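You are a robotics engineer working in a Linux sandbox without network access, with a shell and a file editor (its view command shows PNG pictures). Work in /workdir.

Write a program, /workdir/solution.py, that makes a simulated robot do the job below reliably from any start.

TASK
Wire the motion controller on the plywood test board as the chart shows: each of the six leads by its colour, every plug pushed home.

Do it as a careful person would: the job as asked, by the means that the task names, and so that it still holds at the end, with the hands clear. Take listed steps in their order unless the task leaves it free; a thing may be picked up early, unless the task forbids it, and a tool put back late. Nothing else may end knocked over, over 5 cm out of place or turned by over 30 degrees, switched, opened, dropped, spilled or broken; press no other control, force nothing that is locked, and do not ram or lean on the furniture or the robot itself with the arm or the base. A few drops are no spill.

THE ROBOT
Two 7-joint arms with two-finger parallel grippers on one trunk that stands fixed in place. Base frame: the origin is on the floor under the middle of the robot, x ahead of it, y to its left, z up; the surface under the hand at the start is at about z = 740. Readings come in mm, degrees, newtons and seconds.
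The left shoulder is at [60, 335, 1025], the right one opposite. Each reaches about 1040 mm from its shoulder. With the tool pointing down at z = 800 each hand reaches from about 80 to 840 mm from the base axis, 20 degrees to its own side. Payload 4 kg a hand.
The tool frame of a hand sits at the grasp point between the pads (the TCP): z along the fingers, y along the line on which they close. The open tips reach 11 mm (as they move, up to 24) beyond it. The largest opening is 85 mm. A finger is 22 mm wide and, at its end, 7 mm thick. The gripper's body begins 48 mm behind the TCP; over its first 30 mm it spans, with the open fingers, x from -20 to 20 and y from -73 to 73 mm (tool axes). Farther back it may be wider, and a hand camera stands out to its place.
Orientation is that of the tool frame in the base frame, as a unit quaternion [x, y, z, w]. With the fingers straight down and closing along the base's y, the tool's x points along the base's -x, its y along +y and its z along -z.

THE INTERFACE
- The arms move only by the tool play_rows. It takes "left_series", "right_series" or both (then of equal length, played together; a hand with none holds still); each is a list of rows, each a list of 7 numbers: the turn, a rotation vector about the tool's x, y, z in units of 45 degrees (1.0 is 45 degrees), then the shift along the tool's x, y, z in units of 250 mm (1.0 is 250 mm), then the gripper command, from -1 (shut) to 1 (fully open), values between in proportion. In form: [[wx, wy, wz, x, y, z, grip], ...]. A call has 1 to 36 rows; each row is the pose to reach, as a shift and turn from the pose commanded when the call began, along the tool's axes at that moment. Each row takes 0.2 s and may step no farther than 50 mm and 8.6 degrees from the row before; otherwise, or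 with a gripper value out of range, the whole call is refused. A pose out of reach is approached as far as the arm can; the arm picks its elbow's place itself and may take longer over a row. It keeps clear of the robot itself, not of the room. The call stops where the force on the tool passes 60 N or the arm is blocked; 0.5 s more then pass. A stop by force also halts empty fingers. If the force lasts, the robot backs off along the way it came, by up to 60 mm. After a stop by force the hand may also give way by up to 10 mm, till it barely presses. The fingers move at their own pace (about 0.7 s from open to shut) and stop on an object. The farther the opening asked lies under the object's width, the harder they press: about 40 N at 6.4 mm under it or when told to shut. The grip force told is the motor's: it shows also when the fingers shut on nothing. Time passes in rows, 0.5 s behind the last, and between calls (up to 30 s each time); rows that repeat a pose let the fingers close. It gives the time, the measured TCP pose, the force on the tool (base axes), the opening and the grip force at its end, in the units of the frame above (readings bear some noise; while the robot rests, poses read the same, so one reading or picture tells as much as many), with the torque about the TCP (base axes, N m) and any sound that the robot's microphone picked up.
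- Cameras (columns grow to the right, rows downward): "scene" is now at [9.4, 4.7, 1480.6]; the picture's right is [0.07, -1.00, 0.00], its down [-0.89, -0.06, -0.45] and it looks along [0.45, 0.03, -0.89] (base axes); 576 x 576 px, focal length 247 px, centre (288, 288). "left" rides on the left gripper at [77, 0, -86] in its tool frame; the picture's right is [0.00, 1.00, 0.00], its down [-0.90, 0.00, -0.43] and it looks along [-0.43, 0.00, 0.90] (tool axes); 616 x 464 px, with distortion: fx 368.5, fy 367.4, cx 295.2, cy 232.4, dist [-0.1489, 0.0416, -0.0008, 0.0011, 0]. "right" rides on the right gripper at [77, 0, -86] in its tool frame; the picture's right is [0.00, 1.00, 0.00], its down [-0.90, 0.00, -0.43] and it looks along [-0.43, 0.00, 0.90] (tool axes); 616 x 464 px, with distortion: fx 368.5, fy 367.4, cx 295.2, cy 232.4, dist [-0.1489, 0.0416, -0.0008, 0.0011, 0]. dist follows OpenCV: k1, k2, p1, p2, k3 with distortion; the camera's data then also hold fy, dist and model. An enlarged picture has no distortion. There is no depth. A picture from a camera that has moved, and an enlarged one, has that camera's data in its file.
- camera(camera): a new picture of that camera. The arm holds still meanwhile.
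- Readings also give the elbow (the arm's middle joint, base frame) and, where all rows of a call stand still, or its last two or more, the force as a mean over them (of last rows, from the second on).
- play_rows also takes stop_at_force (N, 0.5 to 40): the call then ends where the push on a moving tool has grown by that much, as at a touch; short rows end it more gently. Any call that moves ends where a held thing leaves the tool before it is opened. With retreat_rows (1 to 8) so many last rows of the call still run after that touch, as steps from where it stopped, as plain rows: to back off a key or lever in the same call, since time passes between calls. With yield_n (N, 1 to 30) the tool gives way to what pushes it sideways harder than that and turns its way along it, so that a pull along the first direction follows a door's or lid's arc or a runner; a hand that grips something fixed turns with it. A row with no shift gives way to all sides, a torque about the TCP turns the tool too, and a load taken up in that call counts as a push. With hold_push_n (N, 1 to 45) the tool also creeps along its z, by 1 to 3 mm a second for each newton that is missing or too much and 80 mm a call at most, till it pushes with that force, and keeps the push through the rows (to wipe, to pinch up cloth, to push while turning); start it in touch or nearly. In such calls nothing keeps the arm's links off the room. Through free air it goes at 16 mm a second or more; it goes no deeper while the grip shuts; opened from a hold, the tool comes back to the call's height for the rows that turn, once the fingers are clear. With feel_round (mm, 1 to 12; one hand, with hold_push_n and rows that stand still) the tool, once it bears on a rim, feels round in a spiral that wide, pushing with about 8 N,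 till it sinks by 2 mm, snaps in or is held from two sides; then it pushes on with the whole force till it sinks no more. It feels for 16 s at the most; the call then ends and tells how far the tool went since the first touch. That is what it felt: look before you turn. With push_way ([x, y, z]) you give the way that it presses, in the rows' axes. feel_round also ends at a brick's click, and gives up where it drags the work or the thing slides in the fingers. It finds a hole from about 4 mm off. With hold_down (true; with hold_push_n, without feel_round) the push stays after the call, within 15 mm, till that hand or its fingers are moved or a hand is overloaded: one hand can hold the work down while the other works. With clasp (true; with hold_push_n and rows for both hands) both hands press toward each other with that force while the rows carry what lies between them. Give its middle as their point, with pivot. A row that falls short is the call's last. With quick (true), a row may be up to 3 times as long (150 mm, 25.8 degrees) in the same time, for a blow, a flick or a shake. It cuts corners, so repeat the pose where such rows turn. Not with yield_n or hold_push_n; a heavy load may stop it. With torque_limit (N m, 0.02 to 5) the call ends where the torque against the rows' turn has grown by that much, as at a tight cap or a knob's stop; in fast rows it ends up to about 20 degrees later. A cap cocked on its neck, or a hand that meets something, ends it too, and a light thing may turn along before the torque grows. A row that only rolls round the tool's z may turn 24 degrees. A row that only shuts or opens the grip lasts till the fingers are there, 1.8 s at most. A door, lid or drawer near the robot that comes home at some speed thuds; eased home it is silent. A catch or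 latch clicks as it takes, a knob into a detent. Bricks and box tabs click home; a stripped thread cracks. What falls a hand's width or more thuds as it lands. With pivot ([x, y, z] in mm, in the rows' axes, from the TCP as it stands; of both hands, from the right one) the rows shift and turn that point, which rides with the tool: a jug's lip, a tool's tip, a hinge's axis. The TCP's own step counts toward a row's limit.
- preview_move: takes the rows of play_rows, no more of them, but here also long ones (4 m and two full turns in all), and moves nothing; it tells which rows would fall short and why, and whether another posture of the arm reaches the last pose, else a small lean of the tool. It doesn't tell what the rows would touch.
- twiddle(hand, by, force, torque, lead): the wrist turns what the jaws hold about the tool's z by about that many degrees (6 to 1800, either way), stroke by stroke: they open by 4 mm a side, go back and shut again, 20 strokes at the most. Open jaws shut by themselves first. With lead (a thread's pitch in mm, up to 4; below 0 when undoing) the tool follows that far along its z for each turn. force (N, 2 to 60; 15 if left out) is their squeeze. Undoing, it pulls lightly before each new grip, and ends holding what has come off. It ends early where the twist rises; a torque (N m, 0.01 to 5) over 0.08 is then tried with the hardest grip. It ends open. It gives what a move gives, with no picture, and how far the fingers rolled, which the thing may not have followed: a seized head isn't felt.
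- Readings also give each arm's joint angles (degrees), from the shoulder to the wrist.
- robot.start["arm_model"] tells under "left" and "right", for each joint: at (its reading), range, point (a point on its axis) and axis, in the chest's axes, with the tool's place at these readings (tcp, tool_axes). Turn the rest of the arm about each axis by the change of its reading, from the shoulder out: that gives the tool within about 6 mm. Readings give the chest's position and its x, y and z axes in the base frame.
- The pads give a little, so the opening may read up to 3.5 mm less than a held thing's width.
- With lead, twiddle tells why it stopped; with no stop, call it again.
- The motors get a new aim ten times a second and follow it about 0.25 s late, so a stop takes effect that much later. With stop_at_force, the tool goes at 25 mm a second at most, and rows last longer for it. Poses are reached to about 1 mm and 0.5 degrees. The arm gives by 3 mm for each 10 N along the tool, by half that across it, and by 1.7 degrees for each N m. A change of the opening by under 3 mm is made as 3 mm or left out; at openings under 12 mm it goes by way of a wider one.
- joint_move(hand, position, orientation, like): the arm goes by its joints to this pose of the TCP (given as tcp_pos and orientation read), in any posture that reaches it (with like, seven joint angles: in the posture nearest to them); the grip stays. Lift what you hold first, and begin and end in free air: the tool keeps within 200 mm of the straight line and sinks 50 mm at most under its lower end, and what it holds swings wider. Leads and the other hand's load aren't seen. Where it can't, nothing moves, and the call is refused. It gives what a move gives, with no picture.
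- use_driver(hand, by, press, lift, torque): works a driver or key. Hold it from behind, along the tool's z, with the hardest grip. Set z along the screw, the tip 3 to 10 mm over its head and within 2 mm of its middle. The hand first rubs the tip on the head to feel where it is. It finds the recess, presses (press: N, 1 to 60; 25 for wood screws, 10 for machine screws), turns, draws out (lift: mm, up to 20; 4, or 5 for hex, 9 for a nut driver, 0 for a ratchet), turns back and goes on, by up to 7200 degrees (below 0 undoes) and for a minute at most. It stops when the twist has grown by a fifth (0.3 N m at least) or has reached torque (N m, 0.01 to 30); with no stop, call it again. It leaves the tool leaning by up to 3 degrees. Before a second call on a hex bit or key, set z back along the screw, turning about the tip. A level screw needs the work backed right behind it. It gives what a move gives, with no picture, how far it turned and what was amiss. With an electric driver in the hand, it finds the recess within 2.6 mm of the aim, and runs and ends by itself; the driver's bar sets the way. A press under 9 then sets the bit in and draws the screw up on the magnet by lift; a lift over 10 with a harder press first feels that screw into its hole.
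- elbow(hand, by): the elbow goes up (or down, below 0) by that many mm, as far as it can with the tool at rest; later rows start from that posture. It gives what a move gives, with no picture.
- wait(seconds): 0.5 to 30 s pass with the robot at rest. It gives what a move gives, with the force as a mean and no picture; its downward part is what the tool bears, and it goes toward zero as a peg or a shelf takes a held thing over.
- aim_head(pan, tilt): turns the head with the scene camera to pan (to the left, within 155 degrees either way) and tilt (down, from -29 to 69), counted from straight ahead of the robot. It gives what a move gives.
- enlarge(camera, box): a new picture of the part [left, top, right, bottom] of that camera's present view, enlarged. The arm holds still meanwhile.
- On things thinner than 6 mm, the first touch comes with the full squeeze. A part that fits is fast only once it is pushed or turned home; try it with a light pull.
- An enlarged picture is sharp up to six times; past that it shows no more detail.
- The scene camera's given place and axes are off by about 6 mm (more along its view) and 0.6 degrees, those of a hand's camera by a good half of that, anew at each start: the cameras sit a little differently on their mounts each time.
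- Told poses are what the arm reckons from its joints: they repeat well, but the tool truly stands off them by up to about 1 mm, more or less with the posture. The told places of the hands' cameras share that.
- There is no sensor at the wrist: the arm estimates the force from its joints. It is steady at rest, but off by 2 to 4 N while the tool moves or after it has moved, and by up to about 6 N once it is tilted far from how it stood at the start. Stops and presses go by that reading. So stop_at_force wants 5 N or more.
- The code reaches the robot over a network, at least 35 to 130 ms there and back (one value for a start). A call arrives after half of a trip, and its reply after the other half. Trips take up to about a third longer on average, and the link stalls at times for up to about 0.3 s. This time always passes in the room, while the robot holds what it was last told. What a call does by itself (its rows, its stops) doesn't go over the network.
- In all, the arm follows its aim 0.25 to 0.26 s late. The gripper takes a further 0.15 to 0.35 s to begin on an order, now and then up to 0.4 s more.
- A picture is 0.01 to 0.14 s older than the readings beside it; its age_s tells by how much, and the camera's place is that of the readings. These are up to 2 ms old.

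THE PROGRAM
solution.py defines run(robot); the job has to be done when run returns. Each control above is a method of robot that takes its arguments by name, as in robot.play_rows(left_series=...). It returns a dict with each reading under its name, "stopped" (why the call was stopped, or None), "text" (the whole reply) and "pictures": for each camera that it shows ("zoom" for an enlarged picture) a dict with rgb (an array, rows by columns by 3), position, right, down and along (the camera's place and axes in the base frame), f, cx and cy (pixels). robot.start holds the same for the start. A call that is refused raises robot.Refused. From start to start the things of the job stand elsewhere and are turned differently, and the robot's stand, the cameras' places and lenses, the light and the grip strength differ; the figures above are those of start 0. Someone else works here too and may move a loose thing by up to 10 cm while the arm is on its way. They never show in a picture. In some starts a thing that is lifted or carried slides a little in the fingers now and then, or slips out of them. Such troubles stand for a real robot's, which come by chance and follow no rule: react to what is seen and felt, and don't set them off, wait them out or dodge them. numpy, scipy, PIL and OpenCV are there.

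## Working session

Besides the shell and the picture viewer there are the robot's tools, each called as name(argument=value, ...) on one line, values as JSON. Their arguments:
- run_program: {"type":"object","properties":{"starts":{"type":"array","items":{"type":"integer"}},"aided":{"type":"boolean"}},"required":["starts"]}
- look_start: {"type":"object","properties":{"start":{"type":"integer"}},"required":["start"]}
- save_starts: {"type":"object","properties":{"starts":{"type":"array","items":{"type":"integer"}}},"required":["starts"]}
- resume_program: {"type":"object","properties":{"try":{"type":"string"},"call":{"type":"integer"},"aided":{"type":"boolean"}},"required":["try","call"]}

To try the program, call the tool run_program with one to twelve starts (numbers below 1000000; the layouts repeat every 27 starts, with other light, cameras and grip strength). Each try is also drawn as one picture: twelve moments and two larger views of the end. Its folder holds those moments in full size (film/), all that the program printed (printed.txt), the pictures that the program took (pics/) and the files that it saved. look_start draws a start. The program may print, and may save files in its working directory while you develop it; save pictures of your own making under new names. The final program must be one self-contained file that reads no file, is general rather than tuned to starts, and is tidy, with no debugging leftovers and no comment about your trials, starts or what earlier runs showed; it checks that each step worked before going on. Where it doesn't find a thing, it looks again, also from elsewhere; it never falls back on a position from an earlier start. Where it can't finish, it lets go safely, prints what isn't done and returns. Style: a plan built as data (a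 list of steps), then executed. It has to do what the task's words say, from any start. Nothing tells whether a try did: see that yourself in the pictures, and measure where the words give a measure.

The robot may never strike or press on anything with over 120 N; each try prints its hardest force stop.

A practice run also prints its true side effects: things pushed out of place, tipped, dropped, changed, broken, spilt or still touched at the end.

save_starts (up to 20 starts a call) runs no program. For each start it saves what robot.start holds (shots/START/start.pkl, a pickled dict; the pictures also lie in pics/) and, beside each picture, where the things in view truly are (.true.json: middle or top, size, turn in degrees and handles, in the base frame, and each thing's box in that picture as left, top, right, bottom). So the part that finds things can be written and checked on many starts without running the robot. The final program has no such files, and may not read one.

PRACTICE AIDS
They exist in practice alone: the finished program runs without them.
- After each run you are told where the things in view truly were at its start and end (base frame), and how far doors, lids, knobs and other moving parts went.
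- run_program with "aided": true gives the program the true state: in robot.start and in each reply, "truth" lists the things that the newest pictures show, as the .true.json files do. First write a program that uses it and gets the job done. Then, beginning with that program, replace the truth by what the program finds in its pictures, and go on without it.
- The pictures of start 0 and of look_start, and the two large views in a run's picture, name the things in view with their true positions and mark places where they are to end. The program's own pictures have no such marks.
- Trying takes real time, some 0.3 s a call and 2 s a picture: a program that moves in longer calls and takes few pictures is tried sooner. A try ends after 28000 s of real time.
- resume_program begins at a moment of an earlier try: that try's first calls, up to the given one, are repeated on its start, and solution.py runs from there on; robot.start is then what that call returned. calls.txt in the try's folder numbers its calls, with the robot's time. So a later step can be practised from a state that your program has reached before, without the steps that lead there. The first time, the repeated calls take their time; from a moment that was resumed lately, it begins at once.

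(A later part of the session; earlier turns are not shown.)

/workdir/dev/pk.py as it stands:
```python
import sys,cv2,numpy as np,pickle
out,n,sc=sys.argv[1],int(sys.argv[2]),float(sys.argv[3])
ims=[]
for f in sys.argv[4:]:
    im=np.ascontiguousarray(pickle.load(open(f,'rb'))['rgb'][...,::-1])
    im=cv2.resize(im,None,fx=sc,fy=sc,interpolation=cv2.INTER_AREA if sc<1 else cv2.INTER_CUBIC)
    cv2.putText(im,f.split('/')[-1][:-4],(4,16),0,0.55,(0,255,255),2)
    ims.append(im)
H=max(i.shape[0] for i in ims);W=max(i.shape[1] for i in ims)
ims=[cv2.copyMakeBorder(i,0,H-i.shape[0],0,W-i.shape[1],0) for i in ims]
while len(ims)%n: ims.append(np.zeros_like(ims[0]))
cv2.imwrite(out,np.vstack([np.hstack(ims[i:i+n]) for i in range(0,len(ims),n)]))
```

```bash
cd /workdir && grep -B6 -A6 "359.5" runs/014_start3/log.txt | cut -c1-330 | head -30; grep "^ *[0-9.]* *! " runs/014_start*/log.txt | grep -v "hold_push" | cut -c1-250 | awk '!s[$3$4$5$6$7$8$9$10$11$12$13$14]++' | head -30
```

```text
 354.4     fit_plug [pic39] -> [<[401.2 -22.4 787.2] z[ -3.   0. -57.] x[-0. 57.  0.]> 0.60] d [ 0.2  0.  -0.1] ERR [-0.4  2.5 -0.3] yaw 4.0 tilt 9
 354.4   < reach_for_hanging None | l [399.5  -8.5 815.8] w59.6 F[ 0.9 -1.3  3.6] q[  6  41 -26 118 -55  18 -64] | r [ 351.2  -50.7 1106.2] w12.8 F[-1.2  1.1 -0.1] q[ 25  14 -25  81   6  87 130] held [ 6.5  0.  32. ]
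 354.4 > take_for_pushing left yellow
 356.4     INHAND taken left yellow pic40 w 13.2 true centre off (plug axes) [-3.7  0.3 -1.4] yaw 1.0 tilt 9
 356.4   < take_for_pushing None | l [399.5  -8.4 816.1] w13.2 F[ 0.8 -1.4  3.7] q[  6  41 -26 118 -55  18 -64] held [ 6.5  0.  32. ] | r [ 351.2  -50.7 1106.3] w12.8 F[-1.2  1.2  0. ] q[ 25  14 -25  81   6  87 130] held [ 6.5  0.  32. ]
 356.4 > carry yellow
 359.5   SETBACK in carry the left hand fell short of [ 449.   45. 1000.]
 359.5 > recover yellow
 359.5 > pick_up yellow
 359.5   < pick_up None | l [442.5  39.4 994.8] w13.2 F[-11.1 -10.1  -7.7] q[  24   10   -4  118  -36   27 -117] held [ 6.5  0.  32. ] | r [ 313.6  -59.8 1007.7] w12.8 F[ 7.6  8.4 10.8] q[ 43   4 -33 123  48  53  76] held [ 6.5  0.  32. ]
 359.5 > carry yellow
 361.3   SETBACK in carry the left hand fell short of [ 449.   45. 1000.]
 361.3 > recover yellow
 361.3 > pick_up yellow
 361.3   < pick_up None | l [443.6  40.1 996.3] w13.2 F[-16.2 -18.5 -15.2] q[  23   10   -3  117  -36   28 -117] held [ 6.5  0.  32. ] | r [ 314.1  -60.6 1005.8] w12.8 F[14.9 17.1 16.6] q[ 43   4 -33 123  48  53  75] held [ 6.5  0.  32. ]
 361.3 > carry yellow
 363.1   SETBACK in carry the left hand fell short of [ 449.   45. 1000.]
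runs/014_start19/log.txt: 539.7       ! play_rows {} ['stops so far: 1', 'stopped in row 3 (left hand): the arm was blocked (hand on the other arm); the commanded pose is now the measured one']
runs/014_start19/log.txt: 540.7       ! play_rows {} ['stops so far: 1']
runs/014_start19/log.txt: 645.1       ! joint_move {'hand': 'left', 'position': [480.0, 340.0, 1060.0], 'orientation': [0.7071067811865475, 0.7071067811865475, 0.0, 0.0], 'like': [-7.005120821675188, 15.713398124658044, -7.314715872564064, 85.5818239
runs/014_start19/log.txt: 647.7       ! joint_move {'hand': 'right', 'position': [480.0, -290.0, 1060.0], 'orientation': [0.7071067811865475, 0.7071067811865475, 0.0, 0.0], 'like': [11.435448282715704, 15.537806721820274, 8.288748209116934, 85.691194
runs/014_start22/log.txt: 872.6       ! play_rows {} ['stops so far: 1, the hardest at 61 N', 'stopped in row 3 (left hand): the force on the tool passed its limit at 61 N (the readings are from after the stop) (hand on the other arm); the comma']
runs/014_start22/log.txt: 873.6       ! play_rows {} ['stops so far: 1, the hardest at 61 N']
runs/014_start22/log.txt: 889.3       ! play_rows {} ['stops so far: 2, the hardest at 61 N', 'stopped in row 3 (right hand): the force on the tool passed its limit at 61 N (the readings are from after the stop) (hand on the other arm); the comm']
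runs/014_start22/log.txt: 891.0       ! play_rows {} ['stops so far: 2, the hardest at 61 N']
runs/014_start22/log.txt: 906.0       ! play_rows {} ['stops so far: 3, the hardest at 73 N', 'stopped in row 3 (left hand): the force on the tool passed its limit at 73 N (the readings are from after the stop) (hand on the other arm); the comma']
runs/014_start22/log.txt: 907.0       ! play_rows {} ['stops so far: 3, the hardest at 73 N']
runs/014_start22/log.txt: 944.0       ! play_rows {'stop_at_force': 8} ['stops so far: 3, the hardest at 73 N']
runs/014_start22/log.txt: 976.3       ! wait {'seconds': 10.0} ['stops so far: 3, the hardest at 73 N']
runs/014_start22/log.txt:1001.0       ! play_rows {} ['stops so far: 3, the hardest at 73 N']
runs/014_start22/log.txt:1032.3       ! wait {'seconds': 10.0} ['stops so far: 3, the hardest at 73 N']
runs/014_start22/log.txt:1094.0       ! joint_move {'hand': 'left', 'position': [480.0, 340.0, 1060.0], 'orientation': [0.7071067811865475, 0.7071067811865475, 0.0, 0.0], 'like': [-7.022822938539625, 15.712055275077491, -7.366373300504986, 85.5644242
runs/014_start22/log.txt:1098.6       ! joint_move {'hand': 'right', 'position': [480.0, -290.0, 1060.0], 'orientation': [0.7071067811865475, 0.7071067811865475, 0.0, 0.0], 'like': [11.440280118644619, 15.536866619573003, 8.308819391927363, 85.667279
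runs/014_start22/log.txt:1109.9       ! play_rows {'stop_at_force': 8} ['stops so far: 3, the hardest at 73 N']
runs/014_start3/log.txt: 313.8       ! play_rows {} ['heard: thud']
runs/014_start3/log.txt: 369.0       ! play_rows {} ['stops so far: 1', 'stopped in row 6 (right hand): the arm was blocked; the commanded pose is now the measured one']
runs/014_start3/log.txt: 383.2       ! play_rows {} ['stops so far: 1', 'stopped in row 2 (right hand): the held thing left the tool; the commanded pose is now the measured one']
runs/014_start3/log.txt: 421.8       ! play_rows {'stop_at_force': 8} ['stops so far: 1']
runs/014_start3/log.txt: 453.1       ! wait {'seconds': 10.0} ['stops so far: 1']
runs/014_start3/log.txt: 532.9       ! play_rows {'stop_at_force': 6} ['stops so far: 1', "stopped in row 8 (left hand): the force on the tool changed by as much as was asked; the commanded pose now lies on the row's line, as far along as th"]
runs/014_start3/log.txt:1005.0       ! wait {'seconds': 10.0} ['stops so far: 1']
runs/014_start3/log.txt:1008.1       ! play_rows {} ['stops so far: 1']
runs/014_start3/log.txt:1226.8       ! play_rows {'stop_at_force': 8} ['stops so far: 1']
runs/014_start5/log.txt:1572.1       ! play_rows {'stop_at_force': 6} ["stopped in row 11 (left hand): the force on the tool changed by as much as was asked; the commanded pose now lies on the row's line, as far along as t"]
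runs/014_start5/log.txt:1862.5       ! play_rows {} ['heard: thud']
runs/014_start5/log.txt:2136.2       ! play_rows {'stop_at_force': 8} ["stopped in row 5 (right hand): the force on the tool changed by as much as was asked; the commanded pose now lies on the row's line, as far along as t"]
```

```bash
cd /workdir && for s in 3 19 22 9 5; do grep "SNAP" runs/014_start$s/log.txt | head -12 | awk -v s=$s '{printf "%s:%s:%s:%s ", s,$1,$3,$4} END{print ""}'; done; python3 dev/pk.py out/a.png 4 0.85 runs/014_start3/p0{12,34,48}_scene.pkl runs/014_start19/p0{12,35}_scene.pkl runs/014_start22/p012_scene.pkl runs/014_start9/p0{12,42}_scene.pkl
```

```text
3:126.9:handed:pic12 3:208.4:parked:pic23 3:313.8:handed:pic34 3:411.6:parked:pic41 3:480.6:handed:pic48 3:521.0:parked:pic50 3:602.9:parked:pic55 3:657.9:parked:pic60 3:721.3:parked:pic64 3:784.4:parked:pic68 3:839.5:parked:pic73 3:903.1:parked:pic77 
19:115.5:handed:pic12 19:198.9:parked:pic23 19:267.1:parked:pic27 19:335.2:handed:pic35 19:460.4:parked:pic45 19:647.7:parked:pic50 
22:123.9:handed:pic12 22:1016.7:handed:pic49 22:1098.6:parked:pic61 
9:112.5:handed:pic12 9:515.4:handed:pic42 
5:119.5:handed:pic12 5:316.2:handed:pic26 5:524.3:handed:pic49 5:1250.0:handed:pic95 5:2021.1:handed:pic142 5:2120.2:parked:pic154 5:2147.2:parked:pic163 5:2153.2:parked:pic171 5:2159.1:parked:pic179 5:2164.8:parked:pic187 5:2170.7:parked:pic195 5:2176.6:parked:pic203 
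```

View /workdir/out/a.png

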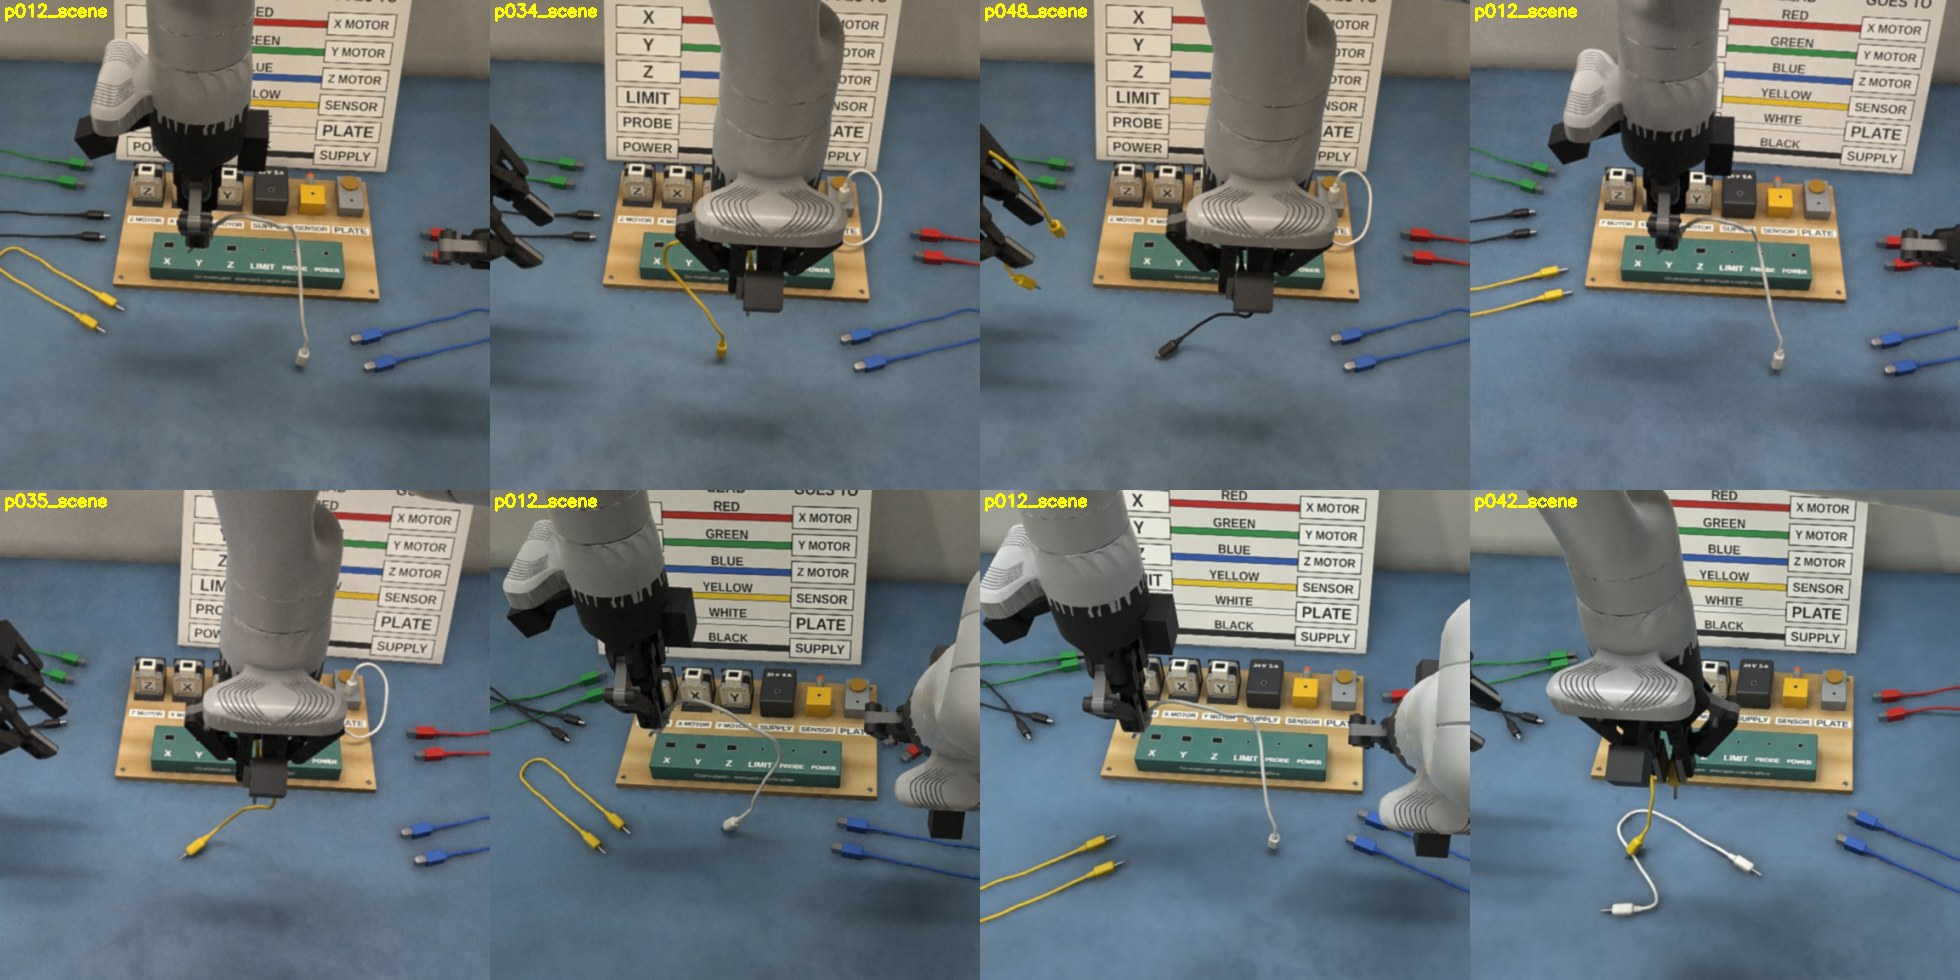

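```bash
cd /workdir && python3 dev/pk.py out/a.png 5 0.62 runs/014_start19/p0{26,31,36,48}_*.pkl runs/014_start3/p0{26,35,44,45,46,49,53}_*.pkl runs/014_start22/p0{08,13,16}_*.pkl runs/014_start9/p0{13,43,44}_*.pkl runs/014_start5/p0{13,14,15}_*.pkl; grep -n "green\|red\|blue" runs/014_start3/log.txt | grep -v "^.*> " | head -5; grep "fit_plug\|INHAND\|reach_for_hanging [lr]\|nose_is\|SETBACK\|! play" runs/014_start3/log.txt | awk '$1>1000' | cut -c1-200 | head -100
```

```text
41: 174.4       ! play_rows {'hold_push_n': 20.0, 'feel_round': 5} ['the left tool went since the first touch: [-1.4, 4.7, -7.5]', 'stopped in row 3 (left hand): it sank and bears again, or is held from two sides; the commanded pose is now the measured one']
42: 174.4   < press time_s: 174.4left_tcp_pos: [653.8, -155.1, 812.8]left_orientation: [0.471, 0.823, -0.161, 0.275]left_ft_force: [-0.2, -2.0, 2.7]left_mean force: [-2.2, -0.14, 11.61]left_wrist_torque: [0.37, 0.17, 0.33]left_grip_width: 12.0left_grasp_force: 43.6left_joint angles: [27.8, 57.2, -10.0, 72.1, -26.7, 20.1, -128.5]left_elbow: [375.1, 170.0, 1254.1]right_tcp_pos: [543.4, -88.7, 870.7]right_orientation: [0.002, 0.953, 0.002, 0.302]right_ft_force: [-0.7, -1.3, -0.6]right_mean force: [-0.71, -1.61, -0.52]right_wrist_torque: [-0.02, 0.02, 0.01]right_grip_width: 12.8right_grasp_force: 43.6right_joint angles: [28.1, 31.9, -13.8, 115.4, 83.8, 28.1, 66.3]right_elbow: [257.0, -230.9, 1382.8]left joints allow a turn about the tool's z of: [360.0, -70.0]the left tool went since the first touch: [-1.4, 4.7, -7.5]chest position: [-0.2, 0.2, 1024.7]chest axes: [[1.0, 0.0, 0.0], [0.0, 1.0, 0.0], [0.0, 0.0, 1.0]]head pan, tilt: [3.9, 52.1]stopped in row 3 (left hand): it sank and bears again, or is held from two sides; the commanded pose is now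 the measured one | l [ 653.8 -155.1  812.8] w12.0 F[-0.2 -2.   2.7] q[  28   57  -10   72  -27   20 -128] held [ 6.5  0.  32. ] | r [543.4 -88.7 870.7] w12.8 F[-0.7 -1.3 -0.6] q[ 28  32 -14 115  84  28  66] held [ 6.5  0.  32. ]
56: 194.1       ! play_rows {'hold_push_n': 20.0, 'feel_round': 5} ['the right tool went since the first touch: [-0.7, 0.6, -10.0]', 'heard: snap', 'stopped in row 3 (right hand): it sank and bears again, or is held from two sides; the commanded pose is now the measured one']
57: 194.1   < press time_s: 194.1left_tcp_pos: [655.1, -158.6, 804.8]left_orientation: [0.469, 0.822, -0.163, 0.281]left_ft_force: [-1.6, -2.1, 4.2]left_mean force: [2.53, -8.09, 1.65]left_wrist_torque: [0.46, 0.06, 0.22]left_grip_width: 12.0left_grasp_force: 43.4left_joint angles: [27.6, 58.2, -10.4, 72.2, -28.7, 18.4, -126.2]left_elbow: [379.1, 169.0, 1247.9]right_tcp_pos: [543.2, -88.5, 812.9]right_orientation: [0.004, 0.949, -0.007, 0.315]right_ft_force: [-0.5, -2.2, 0.0]right_mean force: [-1.83, -3.03, 6.09]right_wrist_torque: [0.22, -0.24, 0.18]right_grip_width: 12.8right_grasp_force: 44.0right_joint angles: [30.6, 40.1, -12.3, 117.8, 104.2, 31.3, 43.4]right_elbow: [295.0, -197.1, 1347.0]right joints allow a turn about the tool's z of: [230.0, -210.0]the right tool went since the first touch: [-0.7, 0.6, -10.0]chest position: [-0.2, 0.2, 1024.7]chest axes: [[1.0, 0.0, 0.0], [0.0, 1.0, 0.0], [0.0, 0.0, 1.0]]head pan, tilt: [3.9, 52.1]heard: snapstopped in row 3 (right hand): it sank and bears again, or is held from two sides; the commanded pose is now the measured one | l [ 655.1 -158.6  804.8] w12.0 F[-1.6 -2.1  4.2] q[  28   58  -10   72  -29   18 -126] held [ 6.5  0.  32. ] | r [543.2 -88.5 812.9] w12.8 F[-0.5 -2.2  0. ] q[ 31  40 -12 118 104  31  43] held [ 6.5  0.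  32. ]
118: 369.0       ! play_rows {} ['stops so far: 1', 'stopped in row 6 (right hand): the arm was blocked; the commanded pose is now the measured one']
1005.0     fit_plug [pic87] -> [<[414.8 -17.9 769.1] z[  1.   0. -57.] x[-29.  50.   0.]> 1.00] d [  9.5   8.1 -16.1] ERR [ 0.8  1.  -2.4] yaw -62.0 tilt 14
1008.1       ! play_rows {} ['stops so far: 1']
1009.3       ! play_rows {} ['stops so far: 1']
1010.0       ! play_rows {} ['stops so far: 1']
1011.2       ! play_rows {} ['stops so far: 1']
1021.9     fit_plug [pic88] -> [<[404.9 -22.6 785.9] z[  6.  -0. -57.] x[-1. 57. -0.]> 0.92] d [-0.4  3.5  0.8] ERR [ 0.1  2.5 -0.6] yaw -91.0 tilt 14
1023.7       ! play_rows {} ['stops so far: 1']
1024.9       ! play_rows {} ['stops so far: 1']
1024.9     fit_plug [pic88 pic89] -> [<[405.2 -24.4 784.4] z[  2.   2. -57.] x[ 0. 57.  2.]> 0.81] d [ 0.2 -1.9 -1.6] ERR [ 0.9  0.3 -2.1] yaw -91.0 tilt 14
1024.9     nose_is_broad pic89 -> False
1026.3       ! play_rows {} ['stops so far: 1']
1026.3     fit_plug [pic90] -> [<[404.7 -24.4 784.9] z[  1.   2. -57.] x[ 0. 57.  2.]> 0.88] d [-0.5 -0.   0.5] ERR [ 0.5  0.3 -1.6] yaw -91.0 tilt 14
1028.2       ! play_rows {} ['stops so far: 1']
1028.2     INHAND taken left green pic91 w 14.0 true centre off (plug axes) [-1.1  0.1 -1.6] yaw -91.0 tilt 14
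1031.6       ! play_rows {} ['stops so far: 1']
1035.0       ! play_rows {} ['stops so far: 1']
1037.6       ! play_rows {} ['stops so far: 1']
1039.4       ! play_rows {} ['stops so far: 1']
1041.5       ! play_rows {} ['stops so far: 1']
1043.7       ! play_rows {} ['stops so far: 1']
1043.7     INHAND aimed left green pic94 w 14.0 true centre off (plug axes) [-1.4  0.4 -1.6] yaw -90.0 tilt 12
1061.4       ! play_rows {'hold_push_n': 20.0, 'feel_round': 5} ['the left tool went since the first touch: [-1.8, 1.3, 0.1]', 'stops so far: 1']
1064.6       ! play_rows {} ['stops so far: 1']
1064.6   SETBACK in unplug the left hand fell short of [668.  21. 895.]
1064.6   SETBACK in plug_in the left hand fell short of [668.  21. 895.]
1067.8       ! play_rows {} ['stops so far: 1']
1070.4       ! play_rows {} ['stops so far: 1']
1073.8       ! play_rows {} ['stops so far: 1']
1075.6       ! play_rows {} ['stops so far: 1']
1079.0       ! play_rows {} ['stops so far: 1']
1081.7       ! play_rows {} ['stops so far: 1']
1083.5       ! play_rows {} ['stops so far: 1']
1085.6       ! play_rows {} ['stops so far: 1']
1087.7       ! play_rows {} ['stops so far: 1']
1087.7     INHAND aimed left green pic97 w 14.0 true centre off (plug axes) [-1.4 -0.  -1.8] yaw -90.0 tilt 12
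1100.6       ! play_rows {'hold_push_n': 20.0, 'feel_round': 5} ['the left tool went since the first touch: [5.0, 11.4, 1.4]', 'stops so far: 1']
1103.8       ! play_rows {} ['stops so far: 1']
1105.7       ! play_rows {} ['stops so far: 1']
1107.8       ! play_rows {} ['stops so far: 1']
1110.0       ! play_rows {} ['stops so far: 1']
1110.0     INHAND aimed left green pic100 w 14.0 true centre off (plug axes) [-1.8  0.6 -2.2] yaw -90.0 tilt 11
1125.4       ! play_rows {'hold_push_n': 20.0, 'feel_round': 8} ['the left tool went since the first touch: [1.1, 26.2, -31.3]', 'stops so far: 1', 'stopped in row 3 (left hand): it sank and bears aga
1133.0       ! play_rows {'hold_push_n': 20.0, 'pivot': [6.45, 0.0, 32.0]} ['stops so far: 1']
1135.2       ! play_rows {'hold_push_n': 2} ['stops so far: 1']
1138.4       ! play_rows {} ['stops so far: 1']
1138.4   SETBACK in plug_in the green plug does not go into Y MOTOR
1141.0       ! play_rows {} ['stops so far: 1']
1144.4       ! play_rows {} ['stops so far: 1']
1146.6       ! play_rows {} ['stops so far: 1']
1149.8       ! play_rows {} ['stops so far: 1']
1151.4       ! play_rows {} ['stops so far: 1']
1153.2       ! play_rows {} ['stops so far: 1']
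1154.6       ! play_rows {} ['stops so far: 1']
1155.6       ! play_rows {} ['stops so far: 1']
1155.6 > reach_for_hanging right left green
1157.9       ! play_rows {} ['stops so far: 1']
1160.1       ! play_rows {} ['stops so far: 1']
1162.0       ! play_rows {} ['stops so far: 1']
1172.6     fit_plug [pic102] -> [<[405.4 -68.  776.3] z[  1.  -1. -57.] x[37. 44.  0.]> 0.49] d [  0.1 -42.   -8.8] ERR [ 15.2 -39.9 -28.2] yaw -121.0 tilt 35
1176.1       ! play_rows {} ['stops so far: 1']
1177.4       ! play_rows {} ['stops so far: 1']
1178.2       ! play_rows {} ['stops so far: 1']
1179.4       ! play_rows {} ['stops so far: 1']
1190.0     fit_plug [pic103] -> [<[ 441.4 -100.1  812.8] z[ -0.  -0. -57.] x[-21.  53.   0.]> 0.44] d [ 36.1 -74.   27.6] ERR [ 74.5 -95.   -1.7] yaw -81.0 tilt 35
1191.7       ! play_rows {} ['stops so far: 1']
1193.3       ! play_rows {} ['stops so far: 1']
1194.1       ! play_rows {} ['stops so far: 1']
1196.1       ! play_rows {} ['stops so far: 1']
1197.9       ! play_rows {} ['stops so far: 1']
1200.3       ! play_rows {} ['stops so far: 1']
1205.7       ! play_rows {} ['stops so far: 1']
1207.3       ! play_rows {} ['stops so far: 1']
1209.1       ! play_rows {} ['stops so far: 1']
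1210.3       ! play_rows {} ['stops so far: 1']
1213.5       ! play_rows {} ['stops so far: 1']
1213.5   SETBACK in reach_for_hanging the green plug does not hang where it should
1218.1       ! play_rows {} ['stops so far: 1']
1222.0       ! play_rows {} ['stops so far: 1']
1223.5       ! play_rows {} ['stops so far: 1']
1225.2       ! play_rows {} ['stops so far: 1']
1226.8       ! play_rows {'stop_at_force': 8} ['stops so far: 1']
1228.4       ! play_rows {} ['stops so far: 1']
1232.0       ! play_rows {} ['stops so far: 1']
1232.0 > reach_for_hanging right left green
1236.9       ! play_rows {} ['stops so far: 1']
1239.1       ! play_rows {} ['stops so far: 1']
1240.3       ! play_rows {} ['stops so far: 1']
1250.9     fit_plug [pic108] -> [<[376.3 -83.6 808.1] z[  0.   0. -57.] x[-38.  43.  -0.]> 0.65] d [-29.  -57.6  22.9] ERR [  6.2 -33.7 -16.4] yaw -18.0 tilt 35
1258.6       ! play_rows {} ['stops so far: 1']
1260.0       ! play_rows {} ['stops so far: 1']
1260.8       ! play_rows {} ['stops so far: 1']
1262.0       ! play_rows {} ['stops so far: 1']
1272.5     fit_plug [pic109] -> [<[ 412.3 -117.1  765.2] z[  2.   0. -57.] x[-3. 57.  0.]> 0.44] d [  7. -91. -20.] ERR [ 20.  -59.1 -36.3] yaw 122.0 tilt 35
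1274.1       ! play_rows {} ['stops so far: 1']
1275.7       ! play_rows {} ['stops so far: 1']
1276.6       ! play_rows {} ['stops so far: 1']
1278.6       ! play_rows {} ['stops so far: 1']
1280.4       ! play_rows {} ['stops so far: 1']
1282.8       ! play_rows {} ['stops so far: 1']
1288.5       ! play_rows {} ['stops so far: 1']
```

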